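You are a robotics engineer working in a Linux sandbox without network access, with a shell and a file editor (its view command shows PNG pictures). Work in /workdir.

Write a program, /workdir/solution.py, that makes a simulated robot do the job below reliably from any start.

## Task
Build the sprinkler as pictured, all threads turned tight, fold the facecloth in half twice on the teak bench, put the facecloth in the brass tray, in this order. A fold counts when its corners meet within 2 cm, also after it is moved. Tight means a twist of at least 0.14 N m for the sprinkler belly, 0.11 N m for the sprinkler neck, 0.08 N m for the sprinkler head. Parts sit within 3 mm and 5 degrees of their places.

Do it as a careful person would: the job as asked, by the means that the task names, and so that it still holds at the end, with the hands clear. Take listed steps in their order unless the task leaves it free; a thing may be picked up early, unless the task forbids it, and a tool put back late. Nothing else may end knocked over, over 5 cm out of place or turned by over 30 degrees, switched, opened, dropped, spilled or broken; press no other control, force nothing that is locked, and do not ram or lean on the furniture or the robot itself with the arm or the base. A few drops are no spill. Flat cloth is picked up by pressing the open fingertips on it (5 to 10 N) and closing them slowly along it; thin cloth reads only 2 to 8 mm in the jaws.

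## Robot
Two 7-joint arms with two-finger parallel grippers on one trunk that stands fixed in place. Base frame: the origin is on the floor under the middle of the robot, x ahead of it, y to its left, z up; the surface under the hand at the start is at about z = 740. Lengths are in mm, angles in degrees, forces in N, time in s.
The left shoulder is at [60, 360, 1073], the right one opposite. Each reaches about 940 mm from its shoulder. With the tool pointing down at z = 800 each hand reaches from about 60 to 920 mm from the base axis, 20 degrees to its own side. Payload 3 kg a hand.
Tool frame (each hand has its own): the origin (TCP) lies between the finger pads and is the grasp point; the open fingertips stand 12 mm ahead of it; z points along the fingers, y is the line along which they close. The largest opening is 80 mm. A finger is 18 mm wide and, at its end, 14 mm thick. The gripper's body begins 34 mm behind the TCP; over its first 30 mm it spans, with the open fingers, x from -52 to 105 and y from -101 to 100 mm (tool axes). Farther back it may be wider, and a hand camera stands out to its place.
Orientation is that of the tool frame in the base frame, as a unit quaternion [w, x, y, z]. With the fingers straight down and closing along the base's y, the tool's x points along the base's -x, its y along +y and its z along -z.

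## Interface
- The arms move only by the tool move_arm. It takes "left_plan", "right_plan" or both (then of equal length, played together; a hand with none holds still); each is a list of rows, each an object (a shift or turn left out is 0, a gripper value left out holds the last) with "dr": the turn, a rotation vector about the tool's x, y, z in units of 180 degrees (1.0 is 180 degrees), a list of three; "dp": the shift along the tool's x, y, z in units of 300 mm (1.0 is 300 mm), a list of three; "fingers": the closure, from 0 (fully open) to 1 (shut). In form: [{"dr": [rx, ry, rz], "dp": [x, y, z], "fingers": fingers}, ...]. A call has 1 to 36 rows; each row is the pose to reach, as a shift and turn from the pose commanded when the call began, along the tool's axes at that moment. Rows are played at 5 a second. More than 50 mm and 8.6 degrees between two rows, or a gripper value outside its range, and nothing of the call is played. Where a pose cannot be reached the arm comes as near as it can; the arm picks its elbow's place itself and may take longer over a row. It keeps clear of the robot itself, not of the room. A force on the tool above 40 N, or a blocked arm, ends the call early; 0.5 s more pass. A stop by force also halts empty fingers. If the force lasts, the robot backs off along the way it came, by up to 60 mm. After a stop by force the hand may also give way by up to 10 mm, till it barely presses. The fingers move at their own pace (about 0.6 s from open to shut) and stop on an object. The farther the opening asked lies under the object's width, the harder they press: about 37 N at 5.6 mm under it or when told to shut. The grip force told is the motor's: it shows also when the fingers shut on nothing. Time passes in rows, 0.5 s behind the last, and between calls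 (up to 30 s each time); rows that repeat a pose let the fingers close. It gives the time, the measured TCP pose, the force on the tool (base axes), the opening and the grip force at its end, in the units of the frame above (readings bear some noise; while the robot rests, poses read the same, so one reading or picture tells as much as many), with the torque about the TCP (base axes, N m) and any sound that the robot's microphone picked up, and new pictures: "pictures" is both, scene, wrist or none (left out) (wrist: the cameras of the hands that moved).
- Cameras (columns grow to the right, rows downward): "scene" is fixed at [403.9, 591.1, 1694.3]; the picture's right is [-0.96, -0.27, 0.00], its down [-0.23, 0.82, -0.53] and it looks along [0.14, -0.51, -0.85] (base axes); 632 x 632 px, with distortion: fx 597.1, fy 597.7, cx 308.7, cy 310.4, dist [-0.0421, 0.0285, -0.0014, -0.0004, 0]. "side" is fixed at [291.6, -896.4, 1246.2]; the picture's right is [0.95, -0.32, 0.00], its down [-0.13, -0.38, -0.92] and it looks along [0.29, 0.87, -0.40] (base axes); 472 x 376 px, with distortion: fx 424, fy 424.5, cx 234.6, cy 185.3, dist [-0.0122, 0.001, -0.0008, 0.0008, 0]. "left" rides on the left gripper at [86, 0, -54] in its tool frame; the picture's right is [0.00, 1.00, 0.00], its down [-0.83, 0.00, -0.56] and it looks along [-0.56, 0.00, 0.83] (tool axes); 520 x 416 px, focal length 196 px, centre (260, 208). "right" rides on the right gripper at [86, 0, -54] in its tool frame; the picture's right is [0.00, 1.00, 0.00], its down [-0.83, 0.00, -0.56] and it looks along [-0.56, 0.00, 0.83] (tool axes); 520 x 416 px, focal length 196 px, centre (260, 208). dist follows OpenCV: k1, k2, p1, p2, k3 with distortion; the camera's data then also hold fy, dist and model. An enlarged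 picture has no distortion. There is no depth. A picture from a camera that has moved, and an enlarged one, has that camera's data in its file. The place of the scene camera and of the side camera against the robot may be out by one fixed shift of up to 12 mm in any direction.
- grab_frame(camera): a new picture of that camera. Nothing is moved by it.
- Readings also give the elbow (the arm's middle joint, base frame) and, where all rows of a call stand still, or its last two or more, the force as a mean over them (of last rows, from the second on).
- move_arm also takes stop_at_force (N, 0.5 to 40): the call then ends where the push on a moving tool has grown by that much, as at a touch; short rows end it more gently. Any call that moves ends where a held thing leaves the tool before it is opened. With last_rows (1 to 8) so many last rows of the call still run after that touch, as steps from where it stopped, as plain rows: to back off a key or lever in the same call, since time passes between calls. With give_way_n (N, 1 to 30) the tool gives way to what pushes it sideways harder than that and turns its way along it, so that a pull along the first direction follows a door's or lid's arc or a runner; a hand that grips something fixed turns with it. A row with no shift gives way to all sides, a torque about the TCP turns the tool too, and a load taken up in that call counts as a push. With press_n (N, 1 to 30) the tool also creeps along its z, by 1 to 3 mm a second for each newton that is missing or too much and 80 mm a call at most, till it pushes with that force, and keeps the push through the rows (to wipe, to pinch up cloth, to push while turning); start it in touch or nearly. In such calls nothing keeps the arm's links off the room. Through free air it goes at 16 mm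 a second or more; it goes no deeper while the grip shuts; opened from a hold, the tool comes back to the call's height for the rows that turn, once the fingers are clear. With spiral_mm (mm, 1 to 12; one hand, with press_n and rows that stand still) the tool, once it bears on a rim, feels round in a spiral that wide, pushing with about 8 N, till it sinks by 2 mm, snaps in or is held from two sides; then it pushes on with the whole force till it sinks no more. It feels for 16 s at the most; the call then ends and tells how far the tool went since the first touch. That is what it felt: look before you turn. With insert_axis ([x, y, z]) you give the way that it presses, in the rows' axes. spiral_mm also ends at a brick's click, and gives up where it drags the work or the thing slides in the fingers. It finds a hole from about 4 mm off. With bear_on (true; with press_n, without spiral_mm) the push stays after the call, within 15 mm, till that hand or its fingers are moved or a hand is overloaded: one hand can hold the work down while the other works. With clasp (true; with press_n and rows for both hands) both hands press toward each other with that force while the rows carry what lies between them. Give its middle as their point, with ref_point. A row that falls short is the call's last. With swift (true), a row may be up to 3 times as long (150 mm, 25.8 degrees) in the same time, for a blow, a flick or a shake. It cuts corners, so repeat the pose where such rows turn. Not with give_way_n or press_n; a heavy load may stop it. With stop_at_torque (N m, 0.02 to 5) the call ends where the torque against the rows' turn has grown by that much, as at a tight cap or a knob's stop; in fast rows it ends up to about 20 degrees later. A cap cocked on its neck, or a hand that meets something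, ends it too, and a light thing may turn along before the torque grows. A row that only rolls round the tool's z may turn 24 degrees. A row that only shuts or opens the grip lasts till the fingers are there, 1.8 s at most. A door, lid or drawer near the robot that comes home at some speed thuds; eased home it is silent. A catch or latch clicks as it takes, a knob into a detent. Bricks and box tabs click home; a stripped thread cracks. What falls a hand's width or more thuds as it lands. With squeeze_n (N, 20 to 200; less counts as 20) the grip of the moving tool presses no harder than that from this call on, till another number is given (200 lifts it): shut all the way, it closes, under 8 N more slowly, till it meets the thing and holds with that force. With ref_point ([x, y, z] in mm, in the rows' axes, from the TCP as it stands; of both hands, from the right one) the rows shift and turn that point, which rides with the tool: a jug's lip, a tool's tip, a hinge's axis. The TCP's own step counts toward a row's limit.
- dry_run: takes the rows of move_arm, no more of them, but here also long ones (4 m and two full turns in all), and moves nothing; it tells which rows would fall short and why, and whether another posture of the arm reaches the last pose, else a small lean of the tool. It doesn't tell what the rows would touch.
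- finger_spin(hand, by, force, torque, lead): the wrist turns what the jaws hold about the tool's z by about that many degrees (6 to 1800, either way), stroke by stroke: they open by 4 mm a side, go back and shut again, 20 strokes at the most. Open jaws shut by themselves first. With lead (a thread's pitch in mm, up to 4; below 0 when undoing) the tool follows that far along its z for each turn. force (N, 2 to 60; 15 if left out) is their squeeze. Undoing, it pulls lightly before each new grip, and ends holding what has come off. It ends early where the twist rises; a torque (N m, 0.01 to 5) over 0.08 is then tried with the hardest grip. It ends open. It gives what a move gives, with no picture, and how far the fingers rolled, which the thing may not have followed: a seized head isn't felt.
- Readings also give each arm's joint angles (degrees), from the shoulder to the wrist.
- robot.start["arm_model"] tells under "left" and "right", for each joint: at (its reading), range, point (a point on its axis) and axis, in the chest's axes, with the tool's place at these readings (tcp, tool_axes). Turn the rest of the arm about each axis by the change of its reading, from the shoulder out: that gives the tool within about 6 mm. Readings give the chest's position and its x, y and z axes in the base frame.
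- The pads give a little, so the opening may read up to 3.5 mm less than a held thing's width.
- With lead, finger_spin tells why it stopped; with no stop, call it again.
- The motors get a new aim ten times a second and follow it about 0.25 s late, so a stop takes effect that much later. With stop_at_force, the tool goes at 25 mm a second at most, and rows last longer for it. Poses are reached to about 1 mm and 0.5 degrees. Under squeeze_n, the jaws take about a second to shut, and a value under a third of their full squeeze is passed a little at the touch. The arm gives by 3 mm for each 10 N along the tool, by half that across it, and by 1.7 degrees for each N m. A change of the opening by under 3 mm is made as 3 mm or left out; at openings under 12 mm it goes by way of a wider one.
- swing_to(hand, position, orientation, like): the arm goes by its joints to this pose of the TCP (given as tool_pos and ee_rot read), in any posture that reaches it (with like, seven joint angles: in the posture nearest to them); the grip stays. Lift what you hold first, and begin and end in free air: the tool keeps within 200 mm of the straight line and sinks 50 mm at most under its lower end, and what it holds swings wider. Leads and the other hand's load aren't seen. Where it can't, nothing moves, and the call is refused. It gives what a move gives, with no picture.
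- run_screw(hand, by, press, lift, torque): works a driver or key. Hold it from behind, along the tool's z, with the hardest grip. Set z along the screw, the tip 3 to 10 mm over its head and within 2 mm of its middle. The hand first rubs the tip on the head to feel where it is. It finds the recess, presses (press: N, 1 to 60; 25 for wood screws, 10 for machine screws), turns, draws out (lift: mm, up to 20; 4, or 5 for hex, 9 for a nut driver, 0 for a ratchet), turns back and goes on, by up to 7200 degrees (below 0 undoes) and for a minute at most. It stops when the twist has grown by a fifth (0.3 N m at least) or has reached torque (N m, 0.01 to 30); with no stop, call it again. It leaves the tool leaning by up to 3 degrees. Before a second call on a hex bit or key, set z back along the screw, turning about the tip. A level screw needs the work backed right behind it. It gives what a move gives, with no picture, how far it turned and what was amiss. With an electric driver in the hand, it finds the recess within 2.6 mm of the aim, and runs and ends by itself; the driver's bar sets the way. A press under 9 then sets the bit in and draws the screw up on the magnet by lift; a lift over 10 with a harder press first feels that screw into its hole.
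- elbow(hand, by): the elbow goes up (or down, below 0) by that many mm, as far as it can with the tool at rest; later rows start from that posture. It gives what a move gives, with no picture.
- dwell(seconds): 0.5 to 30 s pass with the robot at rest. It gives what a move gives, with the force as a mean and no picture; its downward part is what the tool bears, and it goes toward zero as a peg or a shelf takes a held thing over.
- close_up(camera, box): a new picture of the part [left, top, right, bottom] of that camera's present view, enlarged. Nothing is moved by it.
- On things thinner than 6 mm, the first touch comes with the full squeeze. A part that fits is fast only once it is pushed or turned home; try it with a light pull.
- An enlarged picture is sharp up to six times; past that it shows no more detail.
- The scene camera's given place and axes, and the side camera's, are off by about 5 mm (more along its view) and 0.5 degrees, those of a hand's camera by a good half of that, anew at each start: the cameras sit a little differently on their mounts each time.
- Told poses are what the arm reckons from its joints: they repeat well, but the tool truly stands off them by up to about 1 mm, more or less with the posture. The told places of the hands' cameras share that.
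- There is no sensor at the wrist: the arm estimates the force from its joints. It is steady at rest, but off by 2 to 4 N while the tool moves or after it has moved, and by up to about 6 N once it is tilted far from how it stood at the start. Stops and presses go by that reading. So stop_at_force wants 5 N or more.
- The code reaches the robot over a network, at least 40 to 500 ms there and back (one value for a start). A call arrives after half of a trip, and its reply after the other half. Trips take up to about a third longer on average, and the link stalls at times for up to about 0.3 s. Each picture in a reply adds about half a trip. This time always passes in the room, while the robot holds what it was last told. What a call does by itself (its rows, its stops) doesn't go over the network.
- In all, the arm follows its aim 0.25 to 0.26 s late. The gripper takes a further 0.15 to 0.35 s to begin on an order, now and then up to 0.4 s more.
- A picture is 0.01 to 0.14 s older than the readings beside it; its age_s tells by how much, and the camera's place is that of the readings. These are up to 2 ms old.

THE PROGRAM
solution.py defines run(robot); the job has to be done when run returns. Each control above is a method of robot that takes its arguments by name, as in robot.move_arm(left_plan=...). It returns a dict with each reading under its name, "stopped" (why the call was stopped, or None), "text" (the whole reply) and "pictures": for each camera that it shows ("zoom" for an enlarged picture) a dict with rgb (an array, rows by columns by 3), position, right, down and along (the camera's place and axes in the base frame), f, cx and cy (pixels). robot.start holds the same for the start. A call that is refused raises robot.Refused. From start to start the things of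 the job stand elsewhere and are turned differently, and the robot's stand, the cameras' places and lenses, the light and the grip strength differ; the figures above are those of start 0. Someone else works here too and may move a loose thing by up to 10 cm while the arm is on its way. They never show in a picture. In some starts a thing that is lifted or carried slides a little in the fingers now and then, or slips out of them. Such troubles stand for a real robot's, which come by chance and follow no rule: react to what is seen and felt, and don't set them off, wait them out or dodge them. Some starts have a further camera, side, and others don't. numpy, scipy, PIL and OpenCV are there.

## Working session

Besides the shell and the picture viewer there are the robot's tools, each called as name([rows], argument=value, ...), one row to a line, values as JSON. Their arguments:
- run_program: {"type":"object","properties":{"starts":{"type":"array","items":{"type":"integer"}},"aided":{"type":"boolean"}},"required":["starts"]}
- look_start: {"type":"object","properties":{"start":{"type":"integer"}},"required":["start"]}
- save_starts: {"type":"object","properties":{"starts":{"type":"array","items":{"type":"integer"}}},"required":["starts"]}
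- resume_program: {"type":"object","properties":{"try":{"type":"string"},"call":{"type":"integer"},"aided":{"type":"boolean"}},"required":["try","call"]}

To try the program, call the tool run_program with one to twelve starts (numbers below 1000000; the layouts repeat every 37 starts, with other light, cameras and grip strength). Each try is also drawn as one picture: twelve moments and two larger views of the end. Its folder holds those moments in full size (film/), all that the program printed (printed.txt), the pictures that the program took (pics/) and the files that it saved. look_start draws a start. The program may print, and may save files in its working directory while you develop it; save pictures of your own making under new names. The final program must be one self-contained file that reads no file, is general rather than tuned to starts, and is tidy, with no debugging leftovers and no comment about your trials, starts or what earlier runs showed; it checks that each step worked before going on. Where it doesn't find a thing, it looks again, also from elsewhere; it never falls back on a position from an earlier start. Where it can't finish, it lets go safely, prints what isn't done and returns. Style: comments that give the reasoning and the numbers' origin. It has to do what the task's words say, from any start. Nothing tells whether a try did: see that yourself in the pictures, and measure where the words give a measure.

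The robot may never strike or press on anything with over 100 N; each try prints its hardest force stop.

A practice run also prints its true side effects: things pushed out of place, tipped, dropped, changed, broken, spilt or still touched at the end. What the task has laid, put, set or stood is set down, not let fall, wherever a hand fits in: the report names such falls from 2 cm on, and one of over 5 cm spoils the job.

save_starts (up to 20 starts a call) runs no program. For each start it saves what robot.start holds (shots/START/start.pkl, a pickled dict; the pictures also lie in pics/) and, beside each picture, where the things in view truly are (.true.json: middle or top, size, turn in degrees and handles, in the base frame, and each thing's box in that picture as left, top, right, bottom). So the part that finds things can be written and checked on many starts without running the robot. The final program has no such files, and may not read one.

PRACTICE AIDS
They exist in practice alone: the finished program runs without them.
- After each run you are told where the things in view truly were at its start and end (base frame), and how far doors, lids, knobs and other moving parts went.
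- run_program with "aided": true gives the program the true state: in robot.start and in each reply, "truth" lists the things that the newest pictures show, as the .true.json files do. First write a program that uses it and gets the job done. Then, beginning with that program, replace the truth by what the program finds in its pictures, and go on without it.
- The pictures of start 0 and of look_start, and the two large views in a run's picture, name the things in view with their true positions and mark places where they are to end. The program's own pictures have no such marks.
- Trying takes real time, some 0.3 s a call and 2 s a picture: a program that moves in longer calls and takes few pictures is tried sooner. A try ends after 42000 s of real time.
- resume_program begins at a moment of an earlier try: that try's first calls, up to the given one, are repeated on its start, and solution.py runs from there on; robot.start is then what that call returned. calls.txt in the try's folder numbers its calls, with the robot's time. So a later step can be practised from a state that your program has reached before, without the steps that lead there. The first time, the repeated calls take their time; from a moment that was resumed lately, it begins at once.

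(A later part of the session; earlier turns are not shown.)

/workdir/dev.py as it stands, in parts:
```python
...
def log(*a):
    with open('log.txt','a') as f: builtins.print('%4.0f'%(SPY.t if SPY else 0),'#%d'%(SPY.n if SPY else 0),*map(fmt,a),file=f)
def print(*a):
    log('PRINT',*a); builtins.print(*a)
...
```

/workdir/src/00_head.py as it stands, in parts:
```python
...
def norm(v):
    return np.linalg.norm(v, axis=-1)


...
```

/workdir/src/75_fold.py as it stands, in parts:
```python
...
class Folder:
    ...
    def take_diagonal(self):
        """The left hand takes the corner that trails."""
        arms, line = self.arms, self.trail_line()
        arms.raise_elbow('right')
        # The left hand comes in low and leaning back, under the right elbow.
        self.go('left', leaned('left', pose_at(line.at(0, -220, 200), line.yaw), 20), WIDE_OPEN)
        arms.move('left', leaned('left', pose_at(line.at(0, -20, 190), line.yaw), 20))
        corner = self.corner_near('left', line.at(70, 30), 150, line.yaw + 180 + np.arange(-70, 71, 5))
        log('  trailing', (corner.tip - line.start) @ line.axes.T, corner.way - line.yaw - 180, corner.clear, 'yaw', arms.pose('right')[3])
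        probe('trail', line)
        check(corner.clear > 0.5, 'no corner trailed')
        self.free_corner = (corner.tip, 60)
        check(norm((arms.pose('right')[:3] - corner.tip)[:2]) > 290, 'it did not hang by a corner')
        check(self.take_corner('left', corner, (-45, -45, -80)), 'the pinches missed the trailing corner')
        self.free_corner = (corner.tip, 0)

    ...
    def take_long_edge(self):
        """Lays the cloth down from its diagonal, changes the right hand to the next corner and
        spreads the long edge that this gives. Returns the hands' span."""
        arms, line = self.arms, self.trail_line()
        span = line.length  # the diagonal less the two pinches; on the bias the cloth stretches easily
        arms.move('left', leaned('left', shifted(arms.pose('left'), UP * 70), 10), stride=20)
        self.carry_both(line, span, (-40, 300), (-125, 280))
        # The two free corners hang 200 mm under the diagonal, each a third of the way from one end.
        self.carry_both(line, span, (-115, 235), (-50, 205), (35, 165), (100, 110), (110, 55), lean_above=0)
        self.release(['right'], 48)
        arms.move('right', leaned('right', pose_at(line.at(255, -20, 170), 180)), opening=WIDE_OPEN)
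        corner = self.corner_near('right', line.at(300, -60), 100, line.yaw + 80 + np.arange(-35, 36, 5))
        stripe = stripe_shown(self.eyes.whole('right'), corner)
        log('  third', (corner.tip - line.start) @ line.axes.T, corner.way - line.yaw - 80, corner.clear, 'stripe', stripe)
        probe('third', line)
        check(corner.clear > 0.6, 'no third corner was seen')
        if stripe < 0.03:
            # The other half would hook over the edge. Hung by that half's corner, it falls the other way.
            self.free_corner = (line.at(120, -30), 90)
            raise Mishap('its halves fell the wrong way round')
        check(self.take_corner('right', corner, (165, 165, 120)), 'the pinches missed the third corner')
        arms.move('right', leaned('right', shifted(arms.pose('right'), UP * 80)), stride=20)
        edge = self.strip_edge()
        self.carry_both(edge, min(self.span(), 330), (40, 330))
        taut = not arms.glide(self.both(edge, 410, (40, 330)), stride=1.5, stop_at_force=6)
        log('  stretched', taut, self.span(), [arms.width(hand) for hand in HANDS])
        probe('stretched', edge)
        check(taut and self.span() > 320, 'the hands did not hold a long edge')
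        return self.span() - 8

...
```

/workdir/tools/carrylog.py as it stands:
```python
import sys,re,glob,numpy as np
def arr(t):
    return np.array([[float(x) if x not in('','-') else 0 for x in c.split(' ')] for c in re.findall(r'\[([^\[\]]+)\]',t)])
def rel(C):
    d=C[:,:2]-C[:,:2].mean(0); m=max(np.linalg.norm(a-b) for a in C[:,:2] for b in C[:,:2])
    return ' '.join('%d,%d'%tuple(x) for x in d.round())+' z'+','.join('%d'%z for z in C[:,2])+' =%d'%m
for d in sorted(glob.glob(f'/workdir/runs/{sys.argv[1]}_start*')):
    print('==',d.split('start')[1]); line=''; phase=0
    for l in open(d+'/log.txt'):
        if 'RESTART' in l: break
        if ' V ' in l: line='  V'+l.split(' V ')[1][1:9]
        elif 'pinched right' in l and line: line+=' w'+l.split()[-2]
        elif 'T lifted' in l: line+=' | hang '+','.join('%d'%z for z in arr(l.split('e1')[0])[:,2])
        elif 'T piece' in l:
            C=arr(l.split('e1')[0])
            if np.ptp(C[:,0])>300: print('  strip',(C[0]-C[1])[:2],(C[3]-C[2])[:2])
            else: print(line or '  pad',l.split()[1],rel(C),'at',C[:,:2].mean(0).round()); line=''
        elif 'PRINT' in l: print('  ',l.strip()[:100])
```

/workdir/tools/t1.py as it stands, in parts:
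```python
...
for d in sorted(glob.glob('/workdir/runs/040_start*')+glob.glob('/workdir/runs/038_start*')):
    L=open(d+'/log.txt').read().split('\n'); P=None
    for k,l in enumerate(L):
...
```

run_program(starts=[10,3,28,25,4,5,11,24], aided=true)

```text
start 10: the program ran to its end; ended at 869 s after 320 calls; force stops 0; side effects: none; picture: runs/041_start10/film.png
truly, at the start (base frame, mm): sprinkler foot middle [508.0, 195.0, 769.0], turned -90.0 degrees; sieve thimble middle [374.0, 358.0, 762.0], turned 14.0 degrees; petal collar middle [423.0, 178.0, 755.0], turned 12.0 degrees; sprinkler belly middle [605.0, 258.0, 776.0], turned 52.0 degrees; sprinkler neck middle [510.0, 294.0, 761.0], turned -36.0 degrees; sprinkler head middle [374.0, 280.0, 763.0], turned -147.0 degrees; facecloth middle [660.0, -343.0, 761.0], its own corners [[595.0, -261.0, 769.0], [679.0, -233.0, 743.0], [692.0, -277.0, 746.0], [563.0, -405.0, 745.0]], 27% lying open; teak bench top [683.0, 128.0, 740.0], turned -90.0 degrees; towel tray top [525.0, -38.0, 744.0], turned -89.0 degrees; sprinkler board middle [488.0, 257.0, 745.0], turned -90.0 degrees; brass tray middle [525.0, -38.0, 749.0], turned -89.0 degrees; sprinkler leaflet middle [797.0, 40.0, 873.0], turned -95.0 degrees
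truly, at the end (base frame, mm): sprinkler foot middle [508.0, 195.0, 769.0], turned -90.0 degrees; sieve thimble middle [374.0, 358.0, 762.0], turned 14.0 degrees; petal collar middle [423.0, 178.0, 755.0], turned 12.0 degrees; sprinkler belly middle [605.0, 258.0, 776.0], turned 52.0 degrees; sprinkler neck middle [510.0, 294.0, 761.0], turned -36.0 degrees; sprinkler head middle [374.0, 280.0, 763.0], turned -147.0 degrees; facecloth middle [561.0, -15.0, 758.0], its own corners [[454.0, 33.0, 752.0], [458.0, 33.0, 747.0], [473.0, 25.0, 768.0], [453.0, 32.0, 758.0]], 26% lying open; teak bench top [683.0, 128.0, 740.0], turned -90.0 degrees; towel tray top [525.0, -38.0, 744.0], turned -89.0 degrees; brass tray middle [525.0, -38.0, 749.0], turned -89.0 degrees; sprinkler leaflet middle [797.0, 40.0, 873.0], turned -95.0 degrees; sprinkler board middle [488.0, 257.0, 745.0], turned -90.0 degrees
Facecloth: its edge did not stay straight
Facecloth: no corner trailed
Facecloth: no third corner was seen

start 3: the program ran to its end; ended at 965 s after 348 calls; force stops 0; side effects: none; picture: runs/041_start3/film.png
truly, at the start (base frame, mm): sprinkler foot middle [574.0, 222.0, 769.0], turned 83.0 degrees; sieve thimble middle [436.0, 353.0, 762.0], turned -24.0 degrees; petal collar middle [395.0, 175.0, 751.0], turned -55.0 degrees; sprinkler belly middle [660.0, 301.0, 776.0], turned -102.0 degrees; sprinkler neck middle [514.0, 320.0, 761.0], turned -154.0 degrees; sprinkler head middle [405.0, 266.0, 763.0], turned -143.0 degrees; facecloth middle [720.0, -393.0, 761.0], its own corners [[650.0, -307.0, 765.0], [737.0, -280.0, 743.0], [749.0, -327.0, 748.0], [624.0, -464.0, 745.0]], 27% lying open; teak bench top [733.0, 128.0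, 740.0], turned -90.0 degrees; towel tray top [544.0, -35.0, 744.0], turned -72.0 degrees; sprinkler board middle [550.0, 270.0, 745.0], turned -89.0 degrees; brass tray middle [544.0, -35.0, 749.0], turned -72.0 degrees; sprinkler leaflet middle [862.0, 198.0, 873.0], turned -86.0 degrees
truly, at the end (base frame, mm): sprinkler foot middle [574.0, 222.0, 769.0], turned 83.0 degrees; sieve thimble middle [436.0, 353.0, 762.0], turned -24.0 degrees; petal collar middle [395.0, 175.0, 751.0], turned -55.0 degrees; sprinkler belly middle [660.0, 301.0, 776.0], turned -102.0 degrees; sprinkler neck middle [514.0, 320.0, 761.0], turned -154.0 degrees; sprinkler head middle [405.0, 266.0, 763.0], turned -143.0 degrees; facecloth middle [561.0, -22.0, 756.0], its own corners [[437.0, -19.0, 759.0], [556.0, 118.0, 755.0], [433.0, -16.0, 747.0], [439.0, -22.0, 754.0]], 34% lying open; teak bench top [733.0, 128.0, 740.0], turned -90.0 degrees; towel tray top [544.0, -35.0, 744.0], turned -72.0 degrees; brass tray middle [544.0, -35.0, 749.0], turned -72.0 degrees; sprinkler board middle [550.0, 270.0, 745.0], turned -89.0 degrees; sprinkler leaflet middle [862.0, 198.0, 873.0], turned -86.0 degrees
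Facecloth: its halves fell the wrong way round
Facecloth: its halves fell the wrong way round

start 28: the program ran to its end; ended at 1038 s after 374 calls; force stops 0; side effects: none; picture: runs/041_start28/film.png
truly, at the start (base frame, mm): sprinkler foot middle [608.0, 149.0, 769.0], turned -88.0 degrees; sieve thimble middle [441.0, 326.0, 752.0], turned 93.0 degrees; petal collar middle [500.0, 202.0, 755.0], turned 129.0 degrees; sprinkler belly middle [706.0, 241.0, 776.0], turned -84.0 degrees; sprinkler neck middle [602.0, 255.0, 761.0], turned 78.0 degrees; sprinkler head middle [527.0, 62.0, 753.0], turned 100.0 degrees; facecloth middle [663.0, -466.0, 762.0], its own corners [[642.0, -361.0, 770.0], [731.0, -375.0, 743.0], [721.0, -416.0, 749.0], [546.0, -491.0, 748.0]], 26% lying open; teak bench top [783.0, 78.0, 740.0], turned -90.0 degrees; towel tray top [603.0, -103.0, 744.0], turned -104.0 degrees; sprinkler board middle [586.0, 211.0, 745.0], turned -88.0 degrees; brass tray middle [603.0, -103.0, 749.0], turned -104.0 degrees; sprinkler leaflet middle [904.0, 132.0, 873.0], turned -94.0 degrees
truly, at the end (base frame, mm): sprinkler foot middle [608.0, 149.0, 769.0], turned -88.0 degrees; sieve thimble middle [441.0, 326.0, 752.0], turned 93.0 degrees; petal collar middle [500.0, 202.0, 755.0], turned 129.0 degrees; sprinkler belly middle [706.0, 241.0, 776.0], turned -84.0 degrees; sprinkler neck middle [602.0, 255.0, 761.0], turned 78.0 degrees; sprinkler head middle [527.0, 62.0, 753.0], turned 100.0 degrees; facecloth middle [572.0, -461.0, 747.0], its own corners [[712.0, -412.0, 744.0], [745.0, -627.0, 743.0], [577.0, -278.0, 743.0], [351.0, -403.0, 712.0]], 60% lying open; teak bench top [783.0, 78.0, 740.0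], turned -90.0 degrees; towel tray top [603.0, -103.0, 744.0], turned -104.0 degrees; sprinkler board middle [586.0, 211.0, 745.0], turned -88.0 degrees; brass tray middle [603.0, -103.0, 749.0], turned -104.0 degrees
Facecloth: it lies too near the tray's rim
Facecloth: its halves fell the wrong way round
Facecloth: no third corner was seen
Facecloth: no third corner was seen
Facecloth: its halves fell the wrong way round

start 25: the program ran to its end; ended at 937 s after 378 calls; force stops 0; side effects: none; picture: runs/041_start25/film.png
truly, at the start (base frame, mm): sprinkler foot middle [484.0, 198.0, 769.0], turned -126.0 degrees; sieve thimble middle [329.0, 326.0, 762.0], turned -64.0 degrees; petal collar middle [319.0, 159.0, 755.0], turned 60.0 degrees; sprinkler belly middle [508.0, 325.0, 786.0], turned -86.0 degrees; sprinkler neck middle [432.0, 328.0, 761.0], turned -98.0 degrees; sprinkler head middle [343.0, 236.0, 763.0], turned -142.0 degrees; facecloth middle [603.0, -352.0, 760.0], its own corners [[580.0, -253.0, 772.0], [670.0, -261.0, 743.0], [661.0, -296.0, 749.0], [484.0, -370.0, 751.0]], 28% lying open; teak bench top [633.0, 128.0, 740.0], turned -90.0 degrees; towel tray top [448.0, -40.0, 744.0], turned -74.0 degrees; sprinkler leaflet middle [780.0, 196.0, 873.0], turned -76.0 degrees; sprinkler board middle [412.0, 263.0, 745.0], turned -86.0 degrees; brass tray middle [448.0, -40.0, 749.0], turned -74.0 degrees
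truly, at the end (base frame, mm): sprinkler foot middle [484.0, 198.0, 769.0], turned -126.0 degrees; sieve thimble middle [329.0, 326.0, 762.0], turned -64.0 degrees; petal collar middle [319.0, 159.0, 755.0], turned 60.0 degrees; sprinkler belly middle [508.0, 325.0, 786.0], turned -86.0 degrees; sprinkler neck middle [432.0, 328.0, 761.0], turned -98.0 degrees; sprinkler head middle [343.0, 236.0, 763.0], turned -142.0 degrees; facecloth middle [441.0, -22.0, 755.0], its own corners [[336.0, 9.0, 747.0], [326.0, -1.0, 747.0], [320.0, -15.0, 753.0], [336.0, -8.0, 764.0]], 28% lying open; teak bench top [633.0, 128.0, 740.0], turned -90.0 degrees; towel tray top [448.0, -40.0, 744.0], turned -74.0 degrees; brass tray middle [448.0, -40.0, 749.0], turned -74.0 degrees; sprinkler leaflet middle [780.0, 196.0, 873.0], turned -76.0 degrees; sprinkler board middle [412.0, 263.0, 745.0], turned -86.0 degrees
Facecloth: its halves fell the wrong way round
Facecloth: a pose was out of reach

start 4: the program ran to its end; ended at 663 s after 249 calls; force stops 0; side effects: none; picture: runs/041_start4/film.png
truly, at the start (base frame, mm): sprinkler foot middle [492.0, 117.0, 769.0], turned -73.0 degrees; sieve thimble middle [352.0, 147.0, 752.0], turned -178.0 degrees; petal collar middle [316.0, 86.0, 745.0], turned -83.0 degrees; sprinkler belly middle [499.0, 199.0, 776.0], turned -107.0 degrees; sprinkler neck middle [566.0, 136.0, 761.0], turned 146.0 degrees; sprinkler head middle [383.0, 317.0, 755.0], turned 179.0 degrees; facecloth middle [583.0, -523.0, 760.0], its own corners [[561.0, -424.0, 773.0], [649.0, -425.0, 743.0], [645.0, -484.0, 747.0], [464.0, -555.0, 746.0]], 29% lying open; teak bench top [683.0, 28.0, 740.0], turned -90.0 degrees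; towel tray top [462.0, -83.0, 744.0], turned -91.0 degrees; sprinkler board middle [509.0, 153.0, 745.0], turned -89.0 degrees; brass tray middle [462.0, -83.0, 749.0], turned -91.0 degrees; sprinkler leaflet middle [817.0, 83.0, 873.0], turned -84.0 degrees
truly, at the end (base frame, mm): sprinkler foot middle [492.0, 117.0, 769.0], turned -73.0 degrees; sieve thimble middle [352.0, 147.0, 752.0], turned -178.0 degrees; petal collar middle [316.0, 86.0, 745.0], turned -83.0 degrees; sprinkler belly middle [499.0, 199.0, 776.0], turned -107.0 degrees; sprinkler neck middle [566.0, 136.0, 761.0], turned 146.0 degrees; sprinkler head middle [383.0, 317.0, 755.0], turned 179.0 degrees; facecloth middle [513.0, -439.0, 745.0], its own corners [[689.0, -532.0, 749.0], [740.0, -398.0, 749.0], [367.0, -269.0, 743.0], [317.0, -391.0, 748.0]], 76% lying open; teak bench top [683.0, 28.0, 740.0], turned -90.0 degrees; towel tray top [462.0, -83.0, 744.0], turned -91.0 degrees; yellow t-shirt middle [701.0, -978.0, 766.0], its own corners (two of the hem, then the upper outer ends) [[718.0, -986.0, 741.0], [684.0, -928.0, 741.0], [663.0, -892.0, 745.0], [767.0, -1051.0, 741.0]], the middle of its top edge [700.0, -863.0, 741.0], 24% lying open; sprinkler board middle [509.0, 153.0, 745.0], turned -89.0 degrees; sprinkler leaflet middle [817.0, 83.0, 873.0], turned -84.0 degrees
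Facecloth: its halves fell the wrong way round
Facecloth: a pose was out of reach
Facecloth: a pose was out of reach

start 5: the program ran to its end; ended at 774 s after 312 calls; force stops 0; side effects: none; picture: runs/041_start5/film.png
truly, at the start (base frame, mm): sprinkler foot middle [505.0, 362.0, 769.0], turned -36.0 degrees; sieve thimble middle [390.0, 397.0, 762.0], turned -58.0 degrees; petal collar middle [365.0, 320.0, 755.0], turned 34.0 degrees; sprinkler belly middle [569.0, 269.0, 776.0], turned 14.0 degrees; sprinkler neck middle [384.0, 253.0, 761.0], turned 13.0 degrees; sprinkler head middle [302.0, 299.0, 763.0], turned -170.0 degrees; facecloth middle [597.0, -373.0, 760.0], its own corners [[558.0, -281.0, 775.0], [651.0, -269.0, 743.0], [641.0, -330.0, 765.0], [481.0, -411.0, 747.0]], 30% lying open; teak bench top [633.0, 178.0, 740.0], turned -90.0 degrees; towel tray top [452.0, 57.0, 744.0], turned -87.0 degrees; sprinkler leaflet middle [764.0, 133.0, 873.0], turned -81.0 degrees; sprinkler board middle [438.0, 307.0, 745.0], turned -90.0 degrees; brass tray middle [452.0, 57.0, 749.0], turned -87.0 degrees
truly, at the end (base frame, mm): sprinkler foot middle [505.0, 362.0, 769.0], turned -36.0 degrees; sieve thimble middle [390.0, 397.0, 762.0], turned -58.0 degrees; petal collar middle [365.0, 320.0, 755.0], turned 34.0 degrees; sprinkler belly middle [569.0, 269.0, 776.0], turned 14.0 degrees; sprinkler neck middle [384.0, 253.0, 761.0], turned 13.0 degrees; sprinkler head middle [302.0, 299.0, 763.0], turned -170.0 degrees; facecloth middle [450.0, 65.0, 756.0], its own corners [[352.0, 129.0, 759.0], [353.0, 123.0, 764.0], [362.0, 124.0, 747.0], [347.0, 122.0, 751.0]], 26% lying open; teak bench top [633.0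, 178.0, 740.0], turned -90.0 degrees; towel tray top [452.0, 57.0, 744.0], turned -87.0 degrees; brass tray middle [452.0, 57.0, 749.0], turned -87.0 degrees; sprinkler leaflet middle [764.0, 133.0, 873.0], turned -81.0 degrees; sprinkler board middle [438.0, 307.0, 745.0], turned -90.0 degrees
Facecloth: its halves fell the wrong way round

start 11: the program ran to its end; ended at 742 s after 265 calls; force stops 1, the hardest at 40 N; side effects: none; picture: runs/041_start11/film.png
truly, at the start (base frame, mm): sprinkler foot middle [416.0, 247.0, 769.0], turned 89.0 degrees; sieve thimble middle [275.0, 377.0, 749.0], turned 77.0 degrees; petal collar middle [345.0, 300.0, 755.0], turned 78.0 degrees; sprinkler belly middle [560.0, 372.0, 776.0], turned 62.0 degrees; sprinkler neck middle [486.0, 349.0, 761.0], turned 49.0 degrees; sprinkler head middle [248.0, 256.0, 753.0], turned -29.0 degrees; facecloth middle [504.0, -325.0, 761.0], its own corners [[499.0, -218.0, 770.0], [587.0, -252.0, 743.0], [562.0, -296.0, 749.0], [380.0, -331.0, 747.0]], 26% lying open; teak bench top [633.0, 178.0, 740.0], turned -90.0 degrees; towel tray top [452.0, -3.0, 744.0], turned -86.0 degrees; sprinkler board middle [438.0, 307.0, 745.0], turned -90.0 degrees; sprinkler leaflet middle [791.0, 184.0, 873.0], turned -91.0 degrees; brass tray middle [452.0, -3.0, 749.0], turned -86.0 degrees
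truly, at the end (base frame, mm): sprinkler foot middle [416.0, 247.0, 769.0], turned 89.0 degrees; sieve thimble middle [275.0, 377.0, 749.0], turned 77.0 degrees; petal collar middle [345.0, 300.0, 755.0], turned 78.0 degrees; sprinkler belly middle [560.0, 372.0, 776.0], turned 62.0 degrees; sprinkler neck middle [486.0, 349.0, 761.0], turned 49.0 degrees; sprinkler head middle [248.0, 256.0, 753.0], turned -29.0 degrees; facecloth middle [453.0, 15.0, 756.0], its own corners [[358.0, 67.0, 747.0], [346.0, 61.0, 747.0], [335.0, 45.0, 753.0], [352.0, 46.0, 765.0]], 28% lying open; teak bench top [633.0, 178.0, 740.0], turned -90.0 degrees; towel tray top [452.0, -3.0, 744.0], turned -86.0 degrees; brass tray middle [452.0, -3.0, 749.0], turned -86.0 degrees; sprinkler leaflet middle [791.0, 184.0, 873.0], turned -91.0 degrees; sprinkler board middle [438.0, 307.0, 745.0], turned -90.0 degrees

start 24: the program ran to its end; ended at 958 s after 370 calls; force stops 0; side effects: none; picture: runs/041_start24/film.png
truly, at the start (base frame, mm): sprinkler foot middle [603.0, 161.0, 769.0], turned -86.0 degrees; sieve thimble middle [473.0, 315.0, 762.0], turned 81.0 degrees; petal collar middle [520.0, 194.0, 755.0], turned -91.0 degrees; sprinkler belly middle [699.0, 233.0, 776.0], turned 47.0 degrees; sprinkler neck middle [575.0, 251.0, 761.0], turned 111.0 degrees; sprinkler head middle [452.0, 208.0, 763.0], turned 163.0 degrees; facecloth middle [718.0, -418.0, 760.0], its own corners [[652.0, -339.0, 772.0], [733.0, -302.0, 743.0], [764.0, -351.0, 743.0], [622.0, -501.0, 749.0]], 29% lying open; teak bench top [783.0, 78.0, 740.0], turned -90.0 degrees; towel tray top [585.0, -97.0, 744.0], turned -110.0 degrees; sprinkler board middle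 [579.0, 222.0, 745.0], turned -86.0 degrees; sprinkler leaflet middle [929.0, 87.0, 873.0], turned -89.0 degrees; brass tray middle [585.0, -97.0, 749.0], turned -110.0 degrees
truly, at the end (base frame, mm): sprinkler foot middle [603.0, 161.0, 769.0], turned -86.0 degrees; sieve thimble middle [473.0, 315.0, 762.0], turned 81.0 degrees; petal collar middle [520.0, 194.0, 755.0], turned -91.0 degrees; sprinkler belly middle [699.0, 233.0, 776.0], turned 47.0 degrees; sprinkler neck middle [575.0, 251.0, 761.0], turned 111.0 degrees; sprinkler head middle [452.0, 208.0, 763.0], turned 163.0 degrees; facecloth middle [590.0, -90.0, 756.0], its own corners [[539.0, 2.0, 747.0], [523.0, 1.0, 747.0], [512.0, 0.0, 752.0], [513.0, -3.0, 759.0]], 26% lying open; teak bench top [783.0, 78.0, 740.0], turned -90.0 degrees; towel tray top [585.0, -97.0, 744.0], turned -110.0 degrees; brass tray middle [585.0, -97.0, 749.0], turned -110.0 degrees; sprinkler board middle [579.0, 222.0, 745.0], turned -86.0 degrees; sprinkler leaflet middle [929.0, 87.0, 873.0], turned -89.0 degrees
Facecloth: a pose was out of reach
Facecloth: its halves fell the wrong way round
Facecloth: it lies too near the tray's rim
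Facecloth: its halves fell the wrong way round
```

```bash
cd /workdir; cat > tools/seq.py <<'E'
# seq.py RUN [starts]: one compact line per attempt
import sys,glob,re,numpy as np
def arr(s): return np.array([float(x) if x not in('-','') else 0 for x in re.sub(r'[\[\]]','',s).split(' ')])
for d in sorted(glob.glob(f'/workdir/runs/{sys.argv[1]}_start*')):
    if sys.argv[2:] and d.split('start')[1] not in sys.argv[2:]: continue
    print('==',d.split('/')[-1]); out=''
    for l in open(d+'/log.txt'):
        m=re.match(r'\s*(\d+) #(\d+)\s+(.*)',l)
        if not m: out+=' TB:'+l.strip()[:80]; continue
        n,t=m[2],m[3]
        if t.startswith('heap'): out+=f' #{n} H%s/%s'%(t.split()[-1],t.split()[-3])
        elif t.startswith('corner') and ' T ' in t:
            k,e=re.search(r'T (\d) (\[.*\])',t).groups(); e=np.linalg.norm(arr(e)[:2]); out+=f' c{k}'+(f'({e:.0f})' if e>9 else '')
        elif t.startswith('pinched'): w=t.split(); out+=f' {w[1][0].upper()}{w[7]}'
        elif t.startswith('trailing'): w=re.sub(r'[\[\]]','',t).split(); out+=' trail(%.0f,%.0f,%s)'%(float(w[1]),float(w[2]),w[5])
        elif t.startswith('third'): w=re.sub(r'[\[\]]','',t).split(); out+=f' #{n} 3rd(%.0f,%.0f,%s,s%s)'%(float(w[1]),float(w[2]),w[5],w[7])
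        elif t.startswith('stretched'): out+=' span%.0f'%float(t.split()[2])
        elif t.startswith('tail'): w=re.sub(r'[\[\]]','',t).split(); out+=' t(%.0f,%.0f|%.0f|%s,%s)'%(float(w[2]),float(w[5]),float(w[7]),w[10][1:],w[11][1:])
        elif t.startswith('piece'): out+=' P'
        elif t.startswith('!'): out+=f' !#{n}'+re.sub(r'hand out of reach, approached as far as the arm can|the commanded pose is now the measured one','',t[2:])[:75]
        elif t.startswith(('PRINT','DONE')): print(out,'=>',t.replace('PRINT Facecloth: ',''),m[1]+'s'); out=''
    if out: print(out)
E
python tools/seq.py 041
```

```text
== 041_start10
 #13 Hinf/0.97 c1 R6.3 !#25[right : row 1] trail(29,-68,0.95) c3 !#34[stopped in row 8 (left hand): the held thing left the tool; ] L7.8 #43 3rd(306,-10,1,s0.1) c0 R7 span370 t(100,38|332|.05,.69) t(82,19|284|.04,.96) t(95,20|326|.25,.96) t(99,16|350|.55,.96) t(92,16|394|.98,.95) t(99,20|346|.38,.94) => its edge did not stay straight 200s
 #88 H0/-0 R0 R5.9 !#113[right : row 1] #116 H45/0.85 c3(27) R8.9 !#127[right : row 1] trail(-73,74,0.26) => no corner trailed 334s
 #140 H0/-0 R3 #158 H45/0.65 c3 R6.3 !#169[right : row 1] trail(79,-49,0.93) c1 L8.1 #186 3rd(282,23,0.58,s0) => no third corner was seen 497s
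 !#194[right : row 1] #197 H0/-0 R4.4 #215 H45/0.9 c3 R4.8 !#226[right : row 1] trail(17,-59,0.9) c1 L7 #243 3rd(302,-31,0.98,s0.18) c2 R6.3 span376 t(33,19|395|.98,.97) t(35,22|397|.98,.97) L5.5 R4.1 t(32,25|398|.97,.98) P R8.9 P P R15.2 P => DONE 865s
== 041_start11
 #15 Hinf/0.96 c1 R7.6 trail(28,28,0.94) c3 L8 #42 3rd(274,-64,0.95,s0.16) c0 R7 span346 t(50,18|393|.98,.96) t(52,19|393|.97,.97) L6.7 R4.4 t(32,18|395|.98,.97) P R6.5 P R8 P P R14.4 P R15.8 P => DONE 384s
 #138 H0/-0 R6.3 #156 H45/0.92 c2 R4.2 trail(11,-49,0.94) c0 L7 #184 3rd(289,-48,0.99,s0.1) c3 R8.4 span352 t(73,47|395|.97,.98) t(74,47|394|.98,.97) L7.2 R6.7 t(32,33|398|.97,.97) !#226[left : row 1] P R8.4 P P !#251[stopped in row 14 (right hand): the force on the tool passed its limit at  R16.1 P => DONE 738s
== 041_start24
 #13 Hinf/0.98 c1 R6.4 trail(83,67,0.7) c2(71) L7.2 #41 3rd(329,14,0.9,s0.09) c0 R8 span400 !#53[left : row 4 (row 4: the arm would meet the other arm; short by 5.0 mm and => a pose was out of reach 130s
 !#59[left : row 1] #62 H0/-0 R7.2 !#80[right : row 1] #83 H45/0.93 c1 R6.4 trail(23,26,0.92) c3 L8 #110 3rd(302,-29,0.99,s0) => its halves fell the wrong way round 294s
 #118 H90/0.93 c2 R8.4 trail(5,37,0.92) c0 L6.8 #147 3rd(290,-57,0.99,s0.18) c3 R6.8 span354 t(81,13|396|.97,.97) t(81,15|395|.98,.98) L6.8 R6.4 t(38,34|378|.83,.97) t(-17,12|394|.97,.98) t(-17,13|395|.98,.98) => it lies too near the tray's rim 517s
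 #200 H0/-0 R3.2 #218 H45/0.92 c1 R7.6 trail(20,1,0.97) c3 L6.4 #245 3rd(304,-19,0.99,s0) => its halves fell the wrong way round 662s
 #254 H90/0.93 c2 R5.6 trail(11,6,0.95) c0 L7.2 #283 3rd(294,-51,0.98,s0.18) c3 R7.2 span377 t(29,19|395|.96,.98) t(31,20|394|.97,.98) L5.2 R6.4 t(13,11|392|.97,.97) P R7.6 P !#340[right : row 1] P R14.8 P R19.2 P => DONE 955s
== 041_start25
 #15 Hinf/0.98 c1 !#22[stopped in row 8 (right hand): the held thing left the tool; ] R7.3 trail(12,12,0.97) c3 L6.6 #43 3rd(296,-30,0.98,s0.18) c0 R6.6 span346 t(62,13|398|.97,.96) t(62,17|399|.98,.98) L5.9 R4.3 t(32,27|398|.97,.98) P R9.2 P P R15.2 P => DONE 279s
 #127 H0/-0 R0 R4.3 #154 H45/0.92 c2 R6.9 !#165[right : row 1] trail(5,2,0.93) c0 L4.3 #182 3rd(291,-38,0.97,s0) => its halves fell the wrong way round 450s
 #190 H90/0.93 c1 R5 trail(15,6,0.97) c3 L5.9 #219 3rd(303,-44,0.98,s0.15) c0 R6.6 span377 t(16,7|394|.97,.98) !#234[left : row 3 (row 3: the arm would meet the other arm; short by 9.0 mm and => a pose was out of reach 583s
 !#243[right : row 1] #246 H0/-0 !#251[stopped in row 4 (right hand): the held thing left the tool; ] R0 R4.3 #272 H45/0.93 c2 R7.6 !#283[right : row 1] trail(8,-6,0.94) c0 L4.6 #300 3rd(299,-67,0.98,s0.17) c3 R6.6 span371 t(74,21|396|.98,.98) t(74,23|395|.98,.99) L4.3 R4.3 t(35,26|395|.95,.97) P R7.3 P P R15.5 P => DONE 934s
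== 041_start28
 #13 Hinf/0.96 c1 R7.2 trail(30,25,0.97) c3 L7.4 #40 3rd(282,-61,0.99,s0.17) c0 R7.2 span350 t(70,13|395|.98,.89) t(97,-27|369|.74,.95) t(28,-28|392|.98,.94) t(37,-20|393|.98,.96) L4.6 R4.4 t(46,30|396|.97,.89) t(24,-2|395|.97,.94) t(26,-2|396|.97,.97) L6.1 R6.3 t(24,25|394|.98,.89) t(26,-25|383|.78,.97) t(-24,-27|394|.97,.96) t(-20,-26|395|.98,.98) => it lies too near the tray's rim 313s
 #133 H0/-0 R0 R4.2 #158 H45/0.94 c0 R6.5 !#169[right : row 1] trail(23,-3,0.96) c2 L4.2 #186 3rd(283,-28,0.99,s0) => its halves fell the wrong way round 486s
 #197 H90/0.36 R5.1 #215 H45/0.77 c0 R6.7 !#226[right : row 1] trail(65,15,0.69) c2(18) L6.8 #243 3rd(257,30,0.56,s0.29) => no third corner was seen 655s
 #252 H0/0 R0 R6.1 #279 H45/0.91 c0 R8.2 trail(44,-41,0.96) c2 L6.8 #306 3rd(252,28,0.4,s0.08) => no third corner was seen 837s
 #314 H0/-0 R0 R4.2 #341 H45/0.93 c1 R7.2 trail(19,12,0.97) c3 L7 #368 3rd(300,-32,0.98,s0) => its halves fell the wrong way round 1023s
== 041_start3
 #13 Hinf/1 c1 R7.1 !#25[right : row 1] trail(25,-61,0.86) c3 L7.1 #42 3rd(306,-24,0.99,s0.1) c0 R7.8 span372 t(99,24|343|.49,.96) t(66,20|397|.98,.97) t(65,22|395|.98,.97) L4.7 R6.5 t(26,11|394|.97,.98) P R9.3 P P R15.8 P => DONE 336s
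 #129 H0/-0 R7.8 #147 H45/0.93 c2 R7.8 !#158[right : row 1] trail(28,-41,0.94) c0 L7.4 #175 3rd(293,-45,0.98,s0) => its halves fell the wrong way round 491s
 #183 H90/0.55 R7.8 #201 H45/0.77 c3(11) !#208[stopped in row 5 (right hand): the held thing left the tool; ] R6.5 !#213[right : row 1] trail(34,-14,0.95) c1 L7.8 #230 3rd(279,-49,0.97,s0) => its halves fell the wrong way round 646s
 #241 H90/0.91 c0 R8.1 !#253[right : row 1] trail(5,-13,0.96) c2 L6.2 #270 3rd(293,-50,0.99,s0.15) c1 R8.4 span374 t(27,28|396|.98,.98) t(28,28|395|.98,.98) L5.9 R8.4 t(30,21|389|.92,.98) P R9 P !#326[right : row 1] P R18 P => DONE 961s
== 041_start4
 #15 Hinf/0.97 c1 R6.4 trail(27,66,0.9) c3 L6.8 #42 3rd(275,-45,0.99,s0.16) c0 R6.8 span334 t(76,16|397|.98,.96) t(78,19|396|.98,.98) L7.2 R6 t(29,23|396|.98,.97) !#81[left : row 1] P R8.8 P P R12.8 P R16 P => DONE 341s
 #132 H0/-0 R0 R4 #159 H45/0.92 c2 R7.2 !#170[right : row 1] trail(6,18,0.93) c0 L4.4 #187 3rd(290,-39,0.98,s0) => its halves fell the wrong way round 497s
 !#193[left : row 1] #198 H90/0.93 c1 R6.8 trail(11,11,0.98) c3 L6.8 #227 3rd(305,-35,0.97,s0.18) c0 R7.2 span379 t(20,11|391|.97,.96) !#242[left : row 3 (row 3: the arm would meet the other arm; short by 18.0 mm an => a pose was out of reach 647s
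 !#245[left : row 5 (row 5: the arm would meet the other arm; short by 8.0 mm and => a pose was out of reach 653s
== 041_start5
 #15 Hinf/0.95 c1 R7 trail(49,-60,0.71) c3(24) L7 #42 3rd(276,-33,0.97,s0.13) c0 R8.1 span352 t(97,30|383|.65,.94) t(41,16|392|.97,.95) t(41,19|393|.98,.95) L4.2 R7 t(41,-1|385|.78,.96) t(-2,-10|394|.98,.98) t(-2,-6|394|.98,.97) L6.4 R6.2 t(29,35|394|.97,.97) P R12 P P R15.7 P => DONE 351s
 #153 H0/-0 R4.2 #171 H45/0.9 c3 R6.7 !#182[right : row 1] trail(36,-10,0.89) c1 L7 #199 3rd(317,-58,0.98,s0) => its halves fell the wrong way round 499s
 #207 H90/0.86 c0(16) R6.2 !#218[right : row 1] trail(45,-9,0.94) c2 L7 #235 3rd(307,-25,0.91,s0.12) c1 R8.4 span371 t(53,63|395|.97,.97) t(53,63|395|.98,.98) L3.4 R7.3 t(17,26|393|.97,.92) P R7.8 P P R15.4 P => DONE 770s
```

```bash
cd /workdir && cat > tools/folds.py <<'E'
# folds.py RUN: truth of strip, pad and tray for each finished cycle. Corners as near-low, near-top, far-top, far-low.
import sys,glob,re,numpy as np
def arr(s): return np.array([float(x) if x not in('-','') else 0 for x in re.sub(r'[\[\]]','',s).split(' ')])
def spread(C): return np.linalg.norm(C[:,None,:2]-C[None,:,:2],axis=-1).max()
f=lambda v:'(%3.0f,%3.0f)'%(v[0],v[1])
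for d in sorted(glob.glob(f'/workdir/runs/{sys.argv[1]}_start*')):
    T=[];order=None
    for l in open(d+'/log.txt'):
        m=re.match(r'\s*(\d+) #(\d+)\s+(.*)',l)
        if not m: continue
        n,t=m[2],m[3]
        if t.startswith('T tail'):
            C=arr(re.search(r'\[\[.*\]\]',t)[0]).reshape(4,3); low=np.argsort(C[:,2])[:2]; a,b=low[np.argsort(C[low,0])]; order=[a,a^1,b^1,b]; T=[]; W=[]
        elif t.startswith('pinched') and order: W.append(t.split()[7])
        elif t.startswith('T piece'): T.append((n,arr(re.search(r'\[\[.*\]\]',t)[0]).reshape(4,3)[order],list(W))); W=[]
        elif t.startswith(('DONE','PRINT')) and T:
            S=T[0][1]; out=f"{d.split('start')[1]:>3} {''.join(map(str,order))} #{T[0][0]:>3} n{f(S[1]-S[0])} f{f(S[2]-S[3])}"
            last=None
            for n,C,w in T[1:]:
                if abs(C[3,0]-C[0,0])>200: continue
                if last is not None and np.abs((C-C[0])-(last-last[0])).max()<3 and not w: continue
                out+=f" | {'/'.join(w)} #{n} "+''.join(f(C[k]-C[0]) for k in(1,2,3))+' %2.0f'%spread(C); last=C
            print(out); T=[]
E
python tools/folds.py 041
```

```text
 10 1032 #284 n(  0, -1) f(-12, -9) | 8.9 #297 ( -1, -2)( -4, -1)( 26, 11) 32 | 15.2 #317 ( -4,  0)( -5,  1)( 15,  8) 21
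 11 3210 # 83 n( -4,  4) f(-15, -9) | 8 #105 (  0,  1)(-15, 20)(  4, 22) 25 | 14.4 #118 (  3, -5)(-10, 11)( 11,  2) 23 | 15.8 #131 ( -9, 10)(-18, 33)(  0, 25) 38
 11 0123 #229 n( -1,  2) f(-13,-10) | 8.4 #242 ( -2,  1)(-15,  8)(  4, 10) 19 | 16.1 #262 (-12,  5)(-24, 20)( -7, 20) 31
 24 0123 #325 n( -6,  3) f(-20,-11) | 7.6 #338 ( -7,  4)(-22,  7)(-19, 10) 23 | 14.8 #354 ( -8,  1)(-22,  7)(-18,  6) 23 | 19.2 #367 (-14,  6)(-25, 11)(-23, 13) 27
 25 3210 # 87 n( -3, -2) f(-12, -9) | 9.2 #100 ( -2, -3)( -9,  4)(  5, 10) 15 | 15.2 #120 (-13,  8)(-14, 16)( -5, 19) 21
 25 0123 #342 n( -4, -3) f(-11, -5) | 7.3 #355 ( -2, -5)(-15,  6)(  2,  7) 17 | 15.5 #375 (-12,  7)(-22, 19)( -4, 16) 29
  3 3210 # 89 n( -2,  0) f( -9, -5) | 9.3 #102 (  3, -3)( -8, 11)(  9, 11) 18 | 15.8 #122 ( -8,  3)(-20, 15)( -7,  9) 25
  3 2301 #311 n(  1,-23) f(-11, -3) | 9 #324 (  1,-18)(  3,-31)(191,-91) 212 |  #332 (  3,-17)(  7,-30)(200,-68) 211 | 18 #345 (  4,  7)(  3,  4)(157,-92) 182
  4 3210 # 84 n( -1,  3) f(-15, -9) | 8.8 #97 (  0,  2)( -7, 13)(  3, 16) 16 | 12.8 #112 (  1, -4)( -3,  3)(  7,  2) 10 | 16 #125 (-11, 13)(-12, 21)( -4, 23) 24
  5 2301 #113 n( -1, -4) f(-11, -8) | 12 #126 ( -3, -4)( -6, -3)(  3,  2) 10 | 15.7 #146 ( -8, -1)(-18,  1)( -1,  0) 18
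  5 2301 #276 n( -5, -1) f(-15,-13) | 7.8 #289 ( -5, -1)( -7, -4)( -4,  6) 10 | 15.4 #309 (-15,  1)(-10, -6)( -9,  0) 15
```

```bash
cd /workdir && python tools/p.py 5 320 256 041_start10:284,297,317 041_start24:338,367 041_start11:83,105,131,242,262 041_start25:100,120,355,375 041_start3:311 041_start3:324,102,122 041_start4:97,125 041_start5:126,146,289,309 041_start3:319
```

```text
(no output)
```

View /workdir/v/a.png

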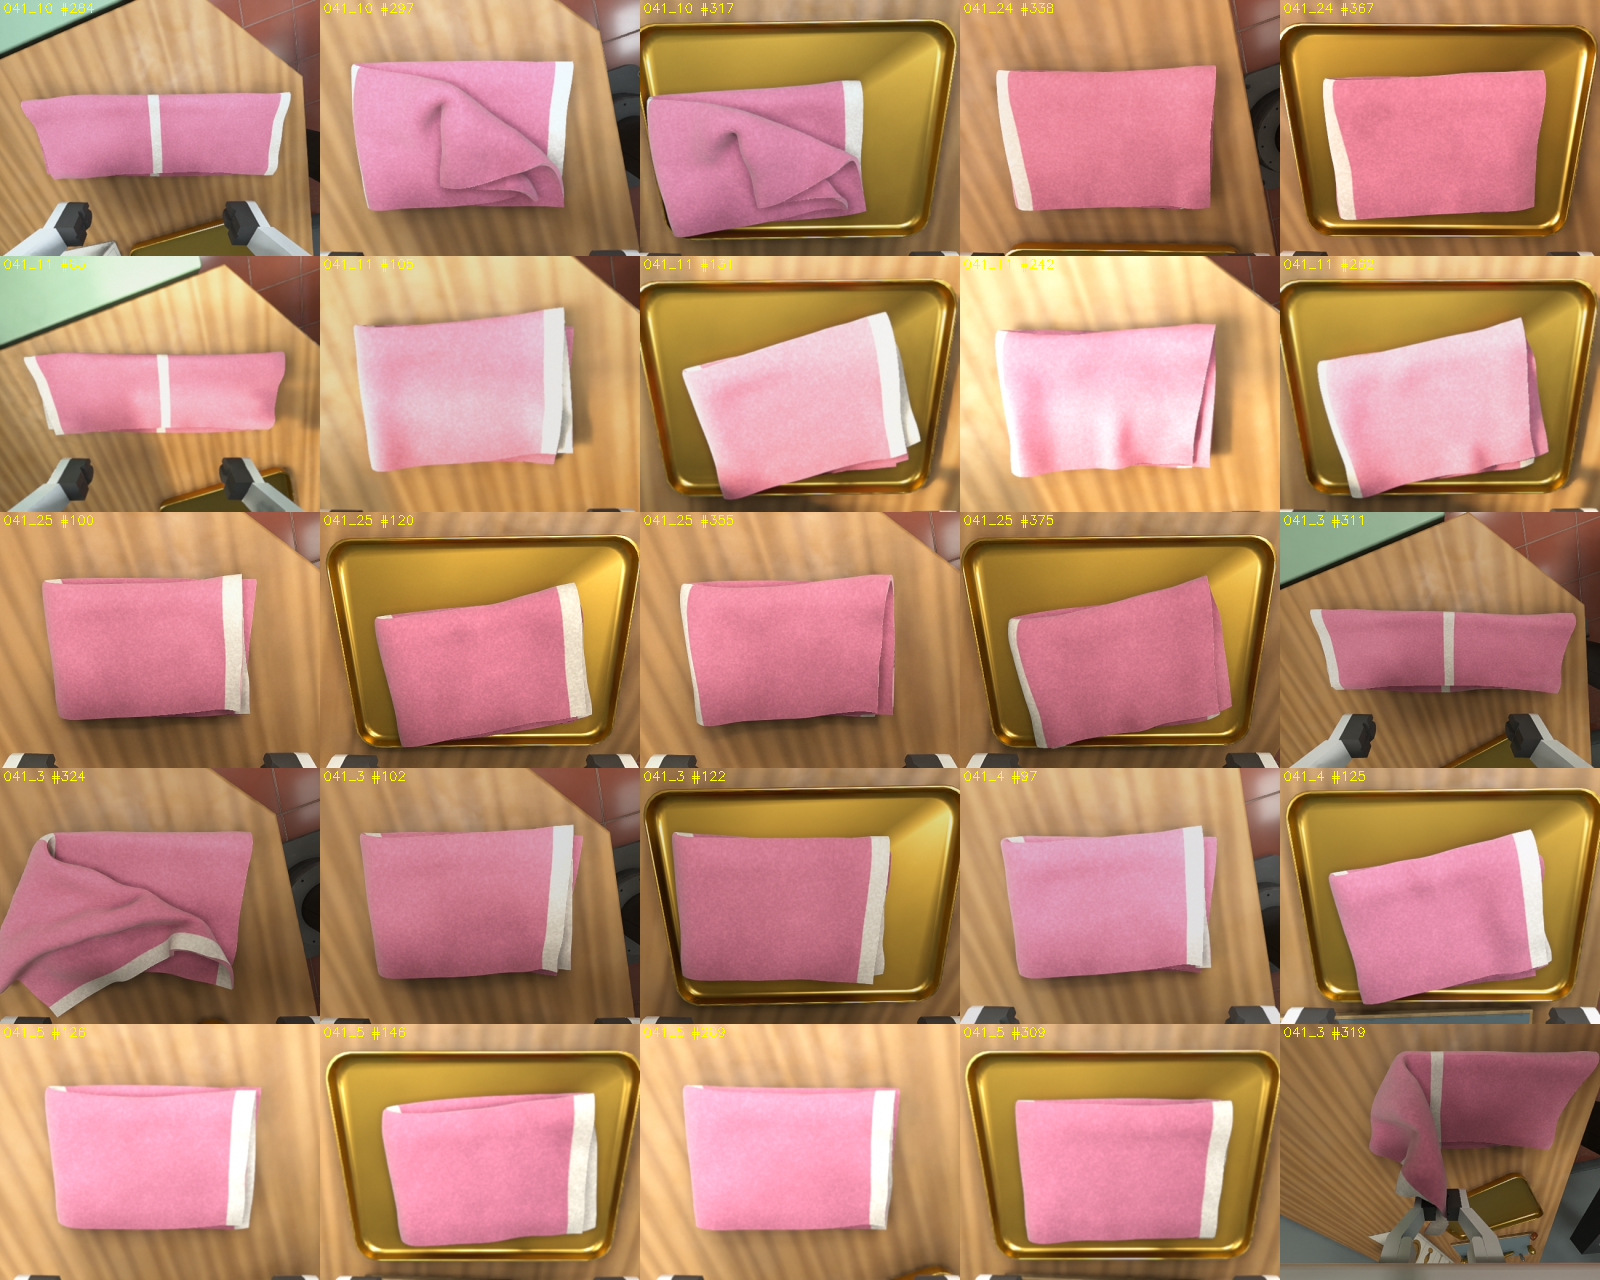

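```bash
cd /workdir && cat e10.py; python tools/carrylog.py 037 2>&1 | cut -c1-190 | head -50; grep -B3 -A3 "passed its limit" runs/041_start11/log.txt | cut -c1-260
```

```text
STARTS=[28,9,10,11,23,35,25,3,24,5,4,16]
P0=Pinch(60,27,12,10,3,45)
# inward = pad.yaw, hand yaw = pad.yaw+90: tool y points against inward, so roll>0 raises the outer finger
TR=[('A',P0,[(25,65,0),(0,33,0)],0),
    ('B',P0,[(10,70,0),(-12,50,0),(8,29,0)],0),
    ('C',P0,[(25,70,10),(0,42,22)],0),
    ('D',Pinch(46,20,14,10,3,45),[(25,65,0),(0,33,0)],0),
    ('E',P0,[(10,70,0),(-12,50,0),(8,27,0)],5),
    ('F',Pinch(76,35,10,10,3,45),[(10,70,0),(-12,50,0),(8,29,0)],0)]
def spread():
    C=np.array(SPY.truth['facecloth']['own_corners'],float); return spatial.distance.pdist(C[:,:2]).max()
@guarded
def run(R):
    i=STARTS.index(layout_index(true_corners())); st=dict(k=i)
    def rest(F,strip):
        global FOURFOLD
        pad=F.fold_across(strip); home=pad
        for k in range(5):
            if spread()>25: return
            name,FOURFOLD,CARRY['down'],CARRY['press']=TR[st['k']%6]; st['k']+=1; log('V',name)
            try: pad=F.carry(pad,Edge(home.at(15,0),home.at(200,0)),0)
            except Mishap as m: print('carry:',m); return
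    F=dev_folder(R); attempts(F,4,rest)
    log('AGAIN'); attempts(F,6,rest)
== 10
  strip [-9.  4.] [31. 17.]
  pad #99 0,-11 12,-8 -20,1 7,19 z42,45,3,8 =33 at [12. 14.]
   249 #110 PRINT Facecloth: the pinch missed it
   275 #122 PRINT Facecloth: stopped in row 7 (right hand): the held thing left the tool; the commanded
   392 #160 PRINT Facecloth: it did not hang by one corner
   435 #172 PRINT Facecloth: the pinch missed it
   517 #202 PRINT Facecloth: the pinch missed it
   520 #205 PRINT Facecloth: stopped in row 3 (right hand): the held thing left the tool; the commanded
== 11
  strip [-7.  3.] [-6.  2.]
  pad #92 -3,-6 4,4 3,1 -3,0 z15,27,3,8 =12 at [15.  3.]
  V
 w11 | hang 247,268,40,234 #108 -52,0 -42,6 146,-18 -54,13 z14,29,5,3 =202 at [48.  0.]
   260 #120 PRINT Facecloth: stopped in row 17 (right hand): the held thing left the tool; the commande
   374 #165 PRINT Facecloth: the left hand did not catch the corner alone
   471 #209 PRINT Facecloth: the left hand did not catch the corner alone
   596 #267 PRINT Facecloth: no corner stood out to be caught
   629 #276 PRINT Facecloth: no corner lay clear
   651 #285 PRINT Facecloth: the pinch missed it
== 16
  strip [-14.  -6.] [-5.  4.]
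  pad #90 -4,3 8,10 0,-8 -4,-4 z16,30,3,7 =19 at [14.  9.]
  V
 w15.4 | hang 207,246,181,193 #106 -9,4 -11,9 14,-8 5,-4 z23,44,3,4 =30 at [24. -2.]
   394 #183 PRINT Facecloth: the left hand did not catch the corner alone
   425 #191 PRINT Facecloth: no corner lay clear
   443 #200 PRINT Facecloth: the pinch missed it
   545 #236 PRINT Facecloth: it did not hang by one corner
   588 #250 PRINT Facecloth: the pinch missed it
   611 #260 PRINT Facecloth: stopped in row 3 (right hand): the held thing left the tool; the commanded
== 23
  strip [-12. -11.] [-5. -1.]
  pad #112 -4,0 6,9 0,-4 -2,-5 z14,26,3,8 =15 at [14. 11.]
  V
 w16.8 | hang 227,245,217,224 #129 -7,3 16,-3 -1,-2 -9,3 z14,21,3,7 =25 at [-18.   4.]
   346 #179 PRINT Facecloth: the left hand did not catch the corner alone
   430 #222 PRINT Facecloth: the left hand did not catch the corner alone
   532 #280 PRINT Facecloth: no corner stood out to be caught
   590 #302 PRINT Facecloth: it did not hang by one corner
   623 #314 PRINT Facecloth: the pinch missed it
   640 #323 PRINT Facecloth: the pinch missed it
== 24
   85 #63 PRINT Facecloth: no corner stood out to be caught
   126 #77 PRINT Facecloth: stopped in row 4 (right hand): the held thing left the tool; the commanded 
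   215 #107 PRINT Facecloth: stopped in row 3 (right hand): the held thing left the tool; the commanded
   239 #116 PRINT Facecloth: the pinch missed it
   257 #125 PRINT Facecloth: the pinch missed it
   396 #203 PRINT Facecloth: the left hand did not catch the corner alone
   453 #220 PRINT Facecloth: stopped in row 3 (right hand): the held thing left the tool; the commanded
 697 #244   unwound [3.2 -3.7 -3.1 119.4 -0.6 64.6 0.7] [590.6 -360.5 1093.8 -0.34 0.34 -0.23]
 704 #249   piece [[-1 1] [202 1] [-0 139] [196 142]] 0.96 L [203 196] W [138 141]
 704 #249    T piece [[17 -4 3] [15 -4 9] [1 3 26] [20 6 27]] max 19 open 0.26 top 36
 709 #251    ! [stopped in row 14 (right hand): the force on the tool passed its limit at 40 N (the readings are from after the stop); the commanded pose is now the measured one]
 716 #253   pinched right 80 z 21.5 23.1 w 16.1 lean 14
 721 #255    T lifted [[129 -4 212] [131 -1 225] [123 7 225] [141 21 249]] max 27 open 0.09 top 249
 730 #258    T down [[38 -3 36] [38 2 49] [30 11 51] [51 20 75]] max 26 open 0.21 top 75
```

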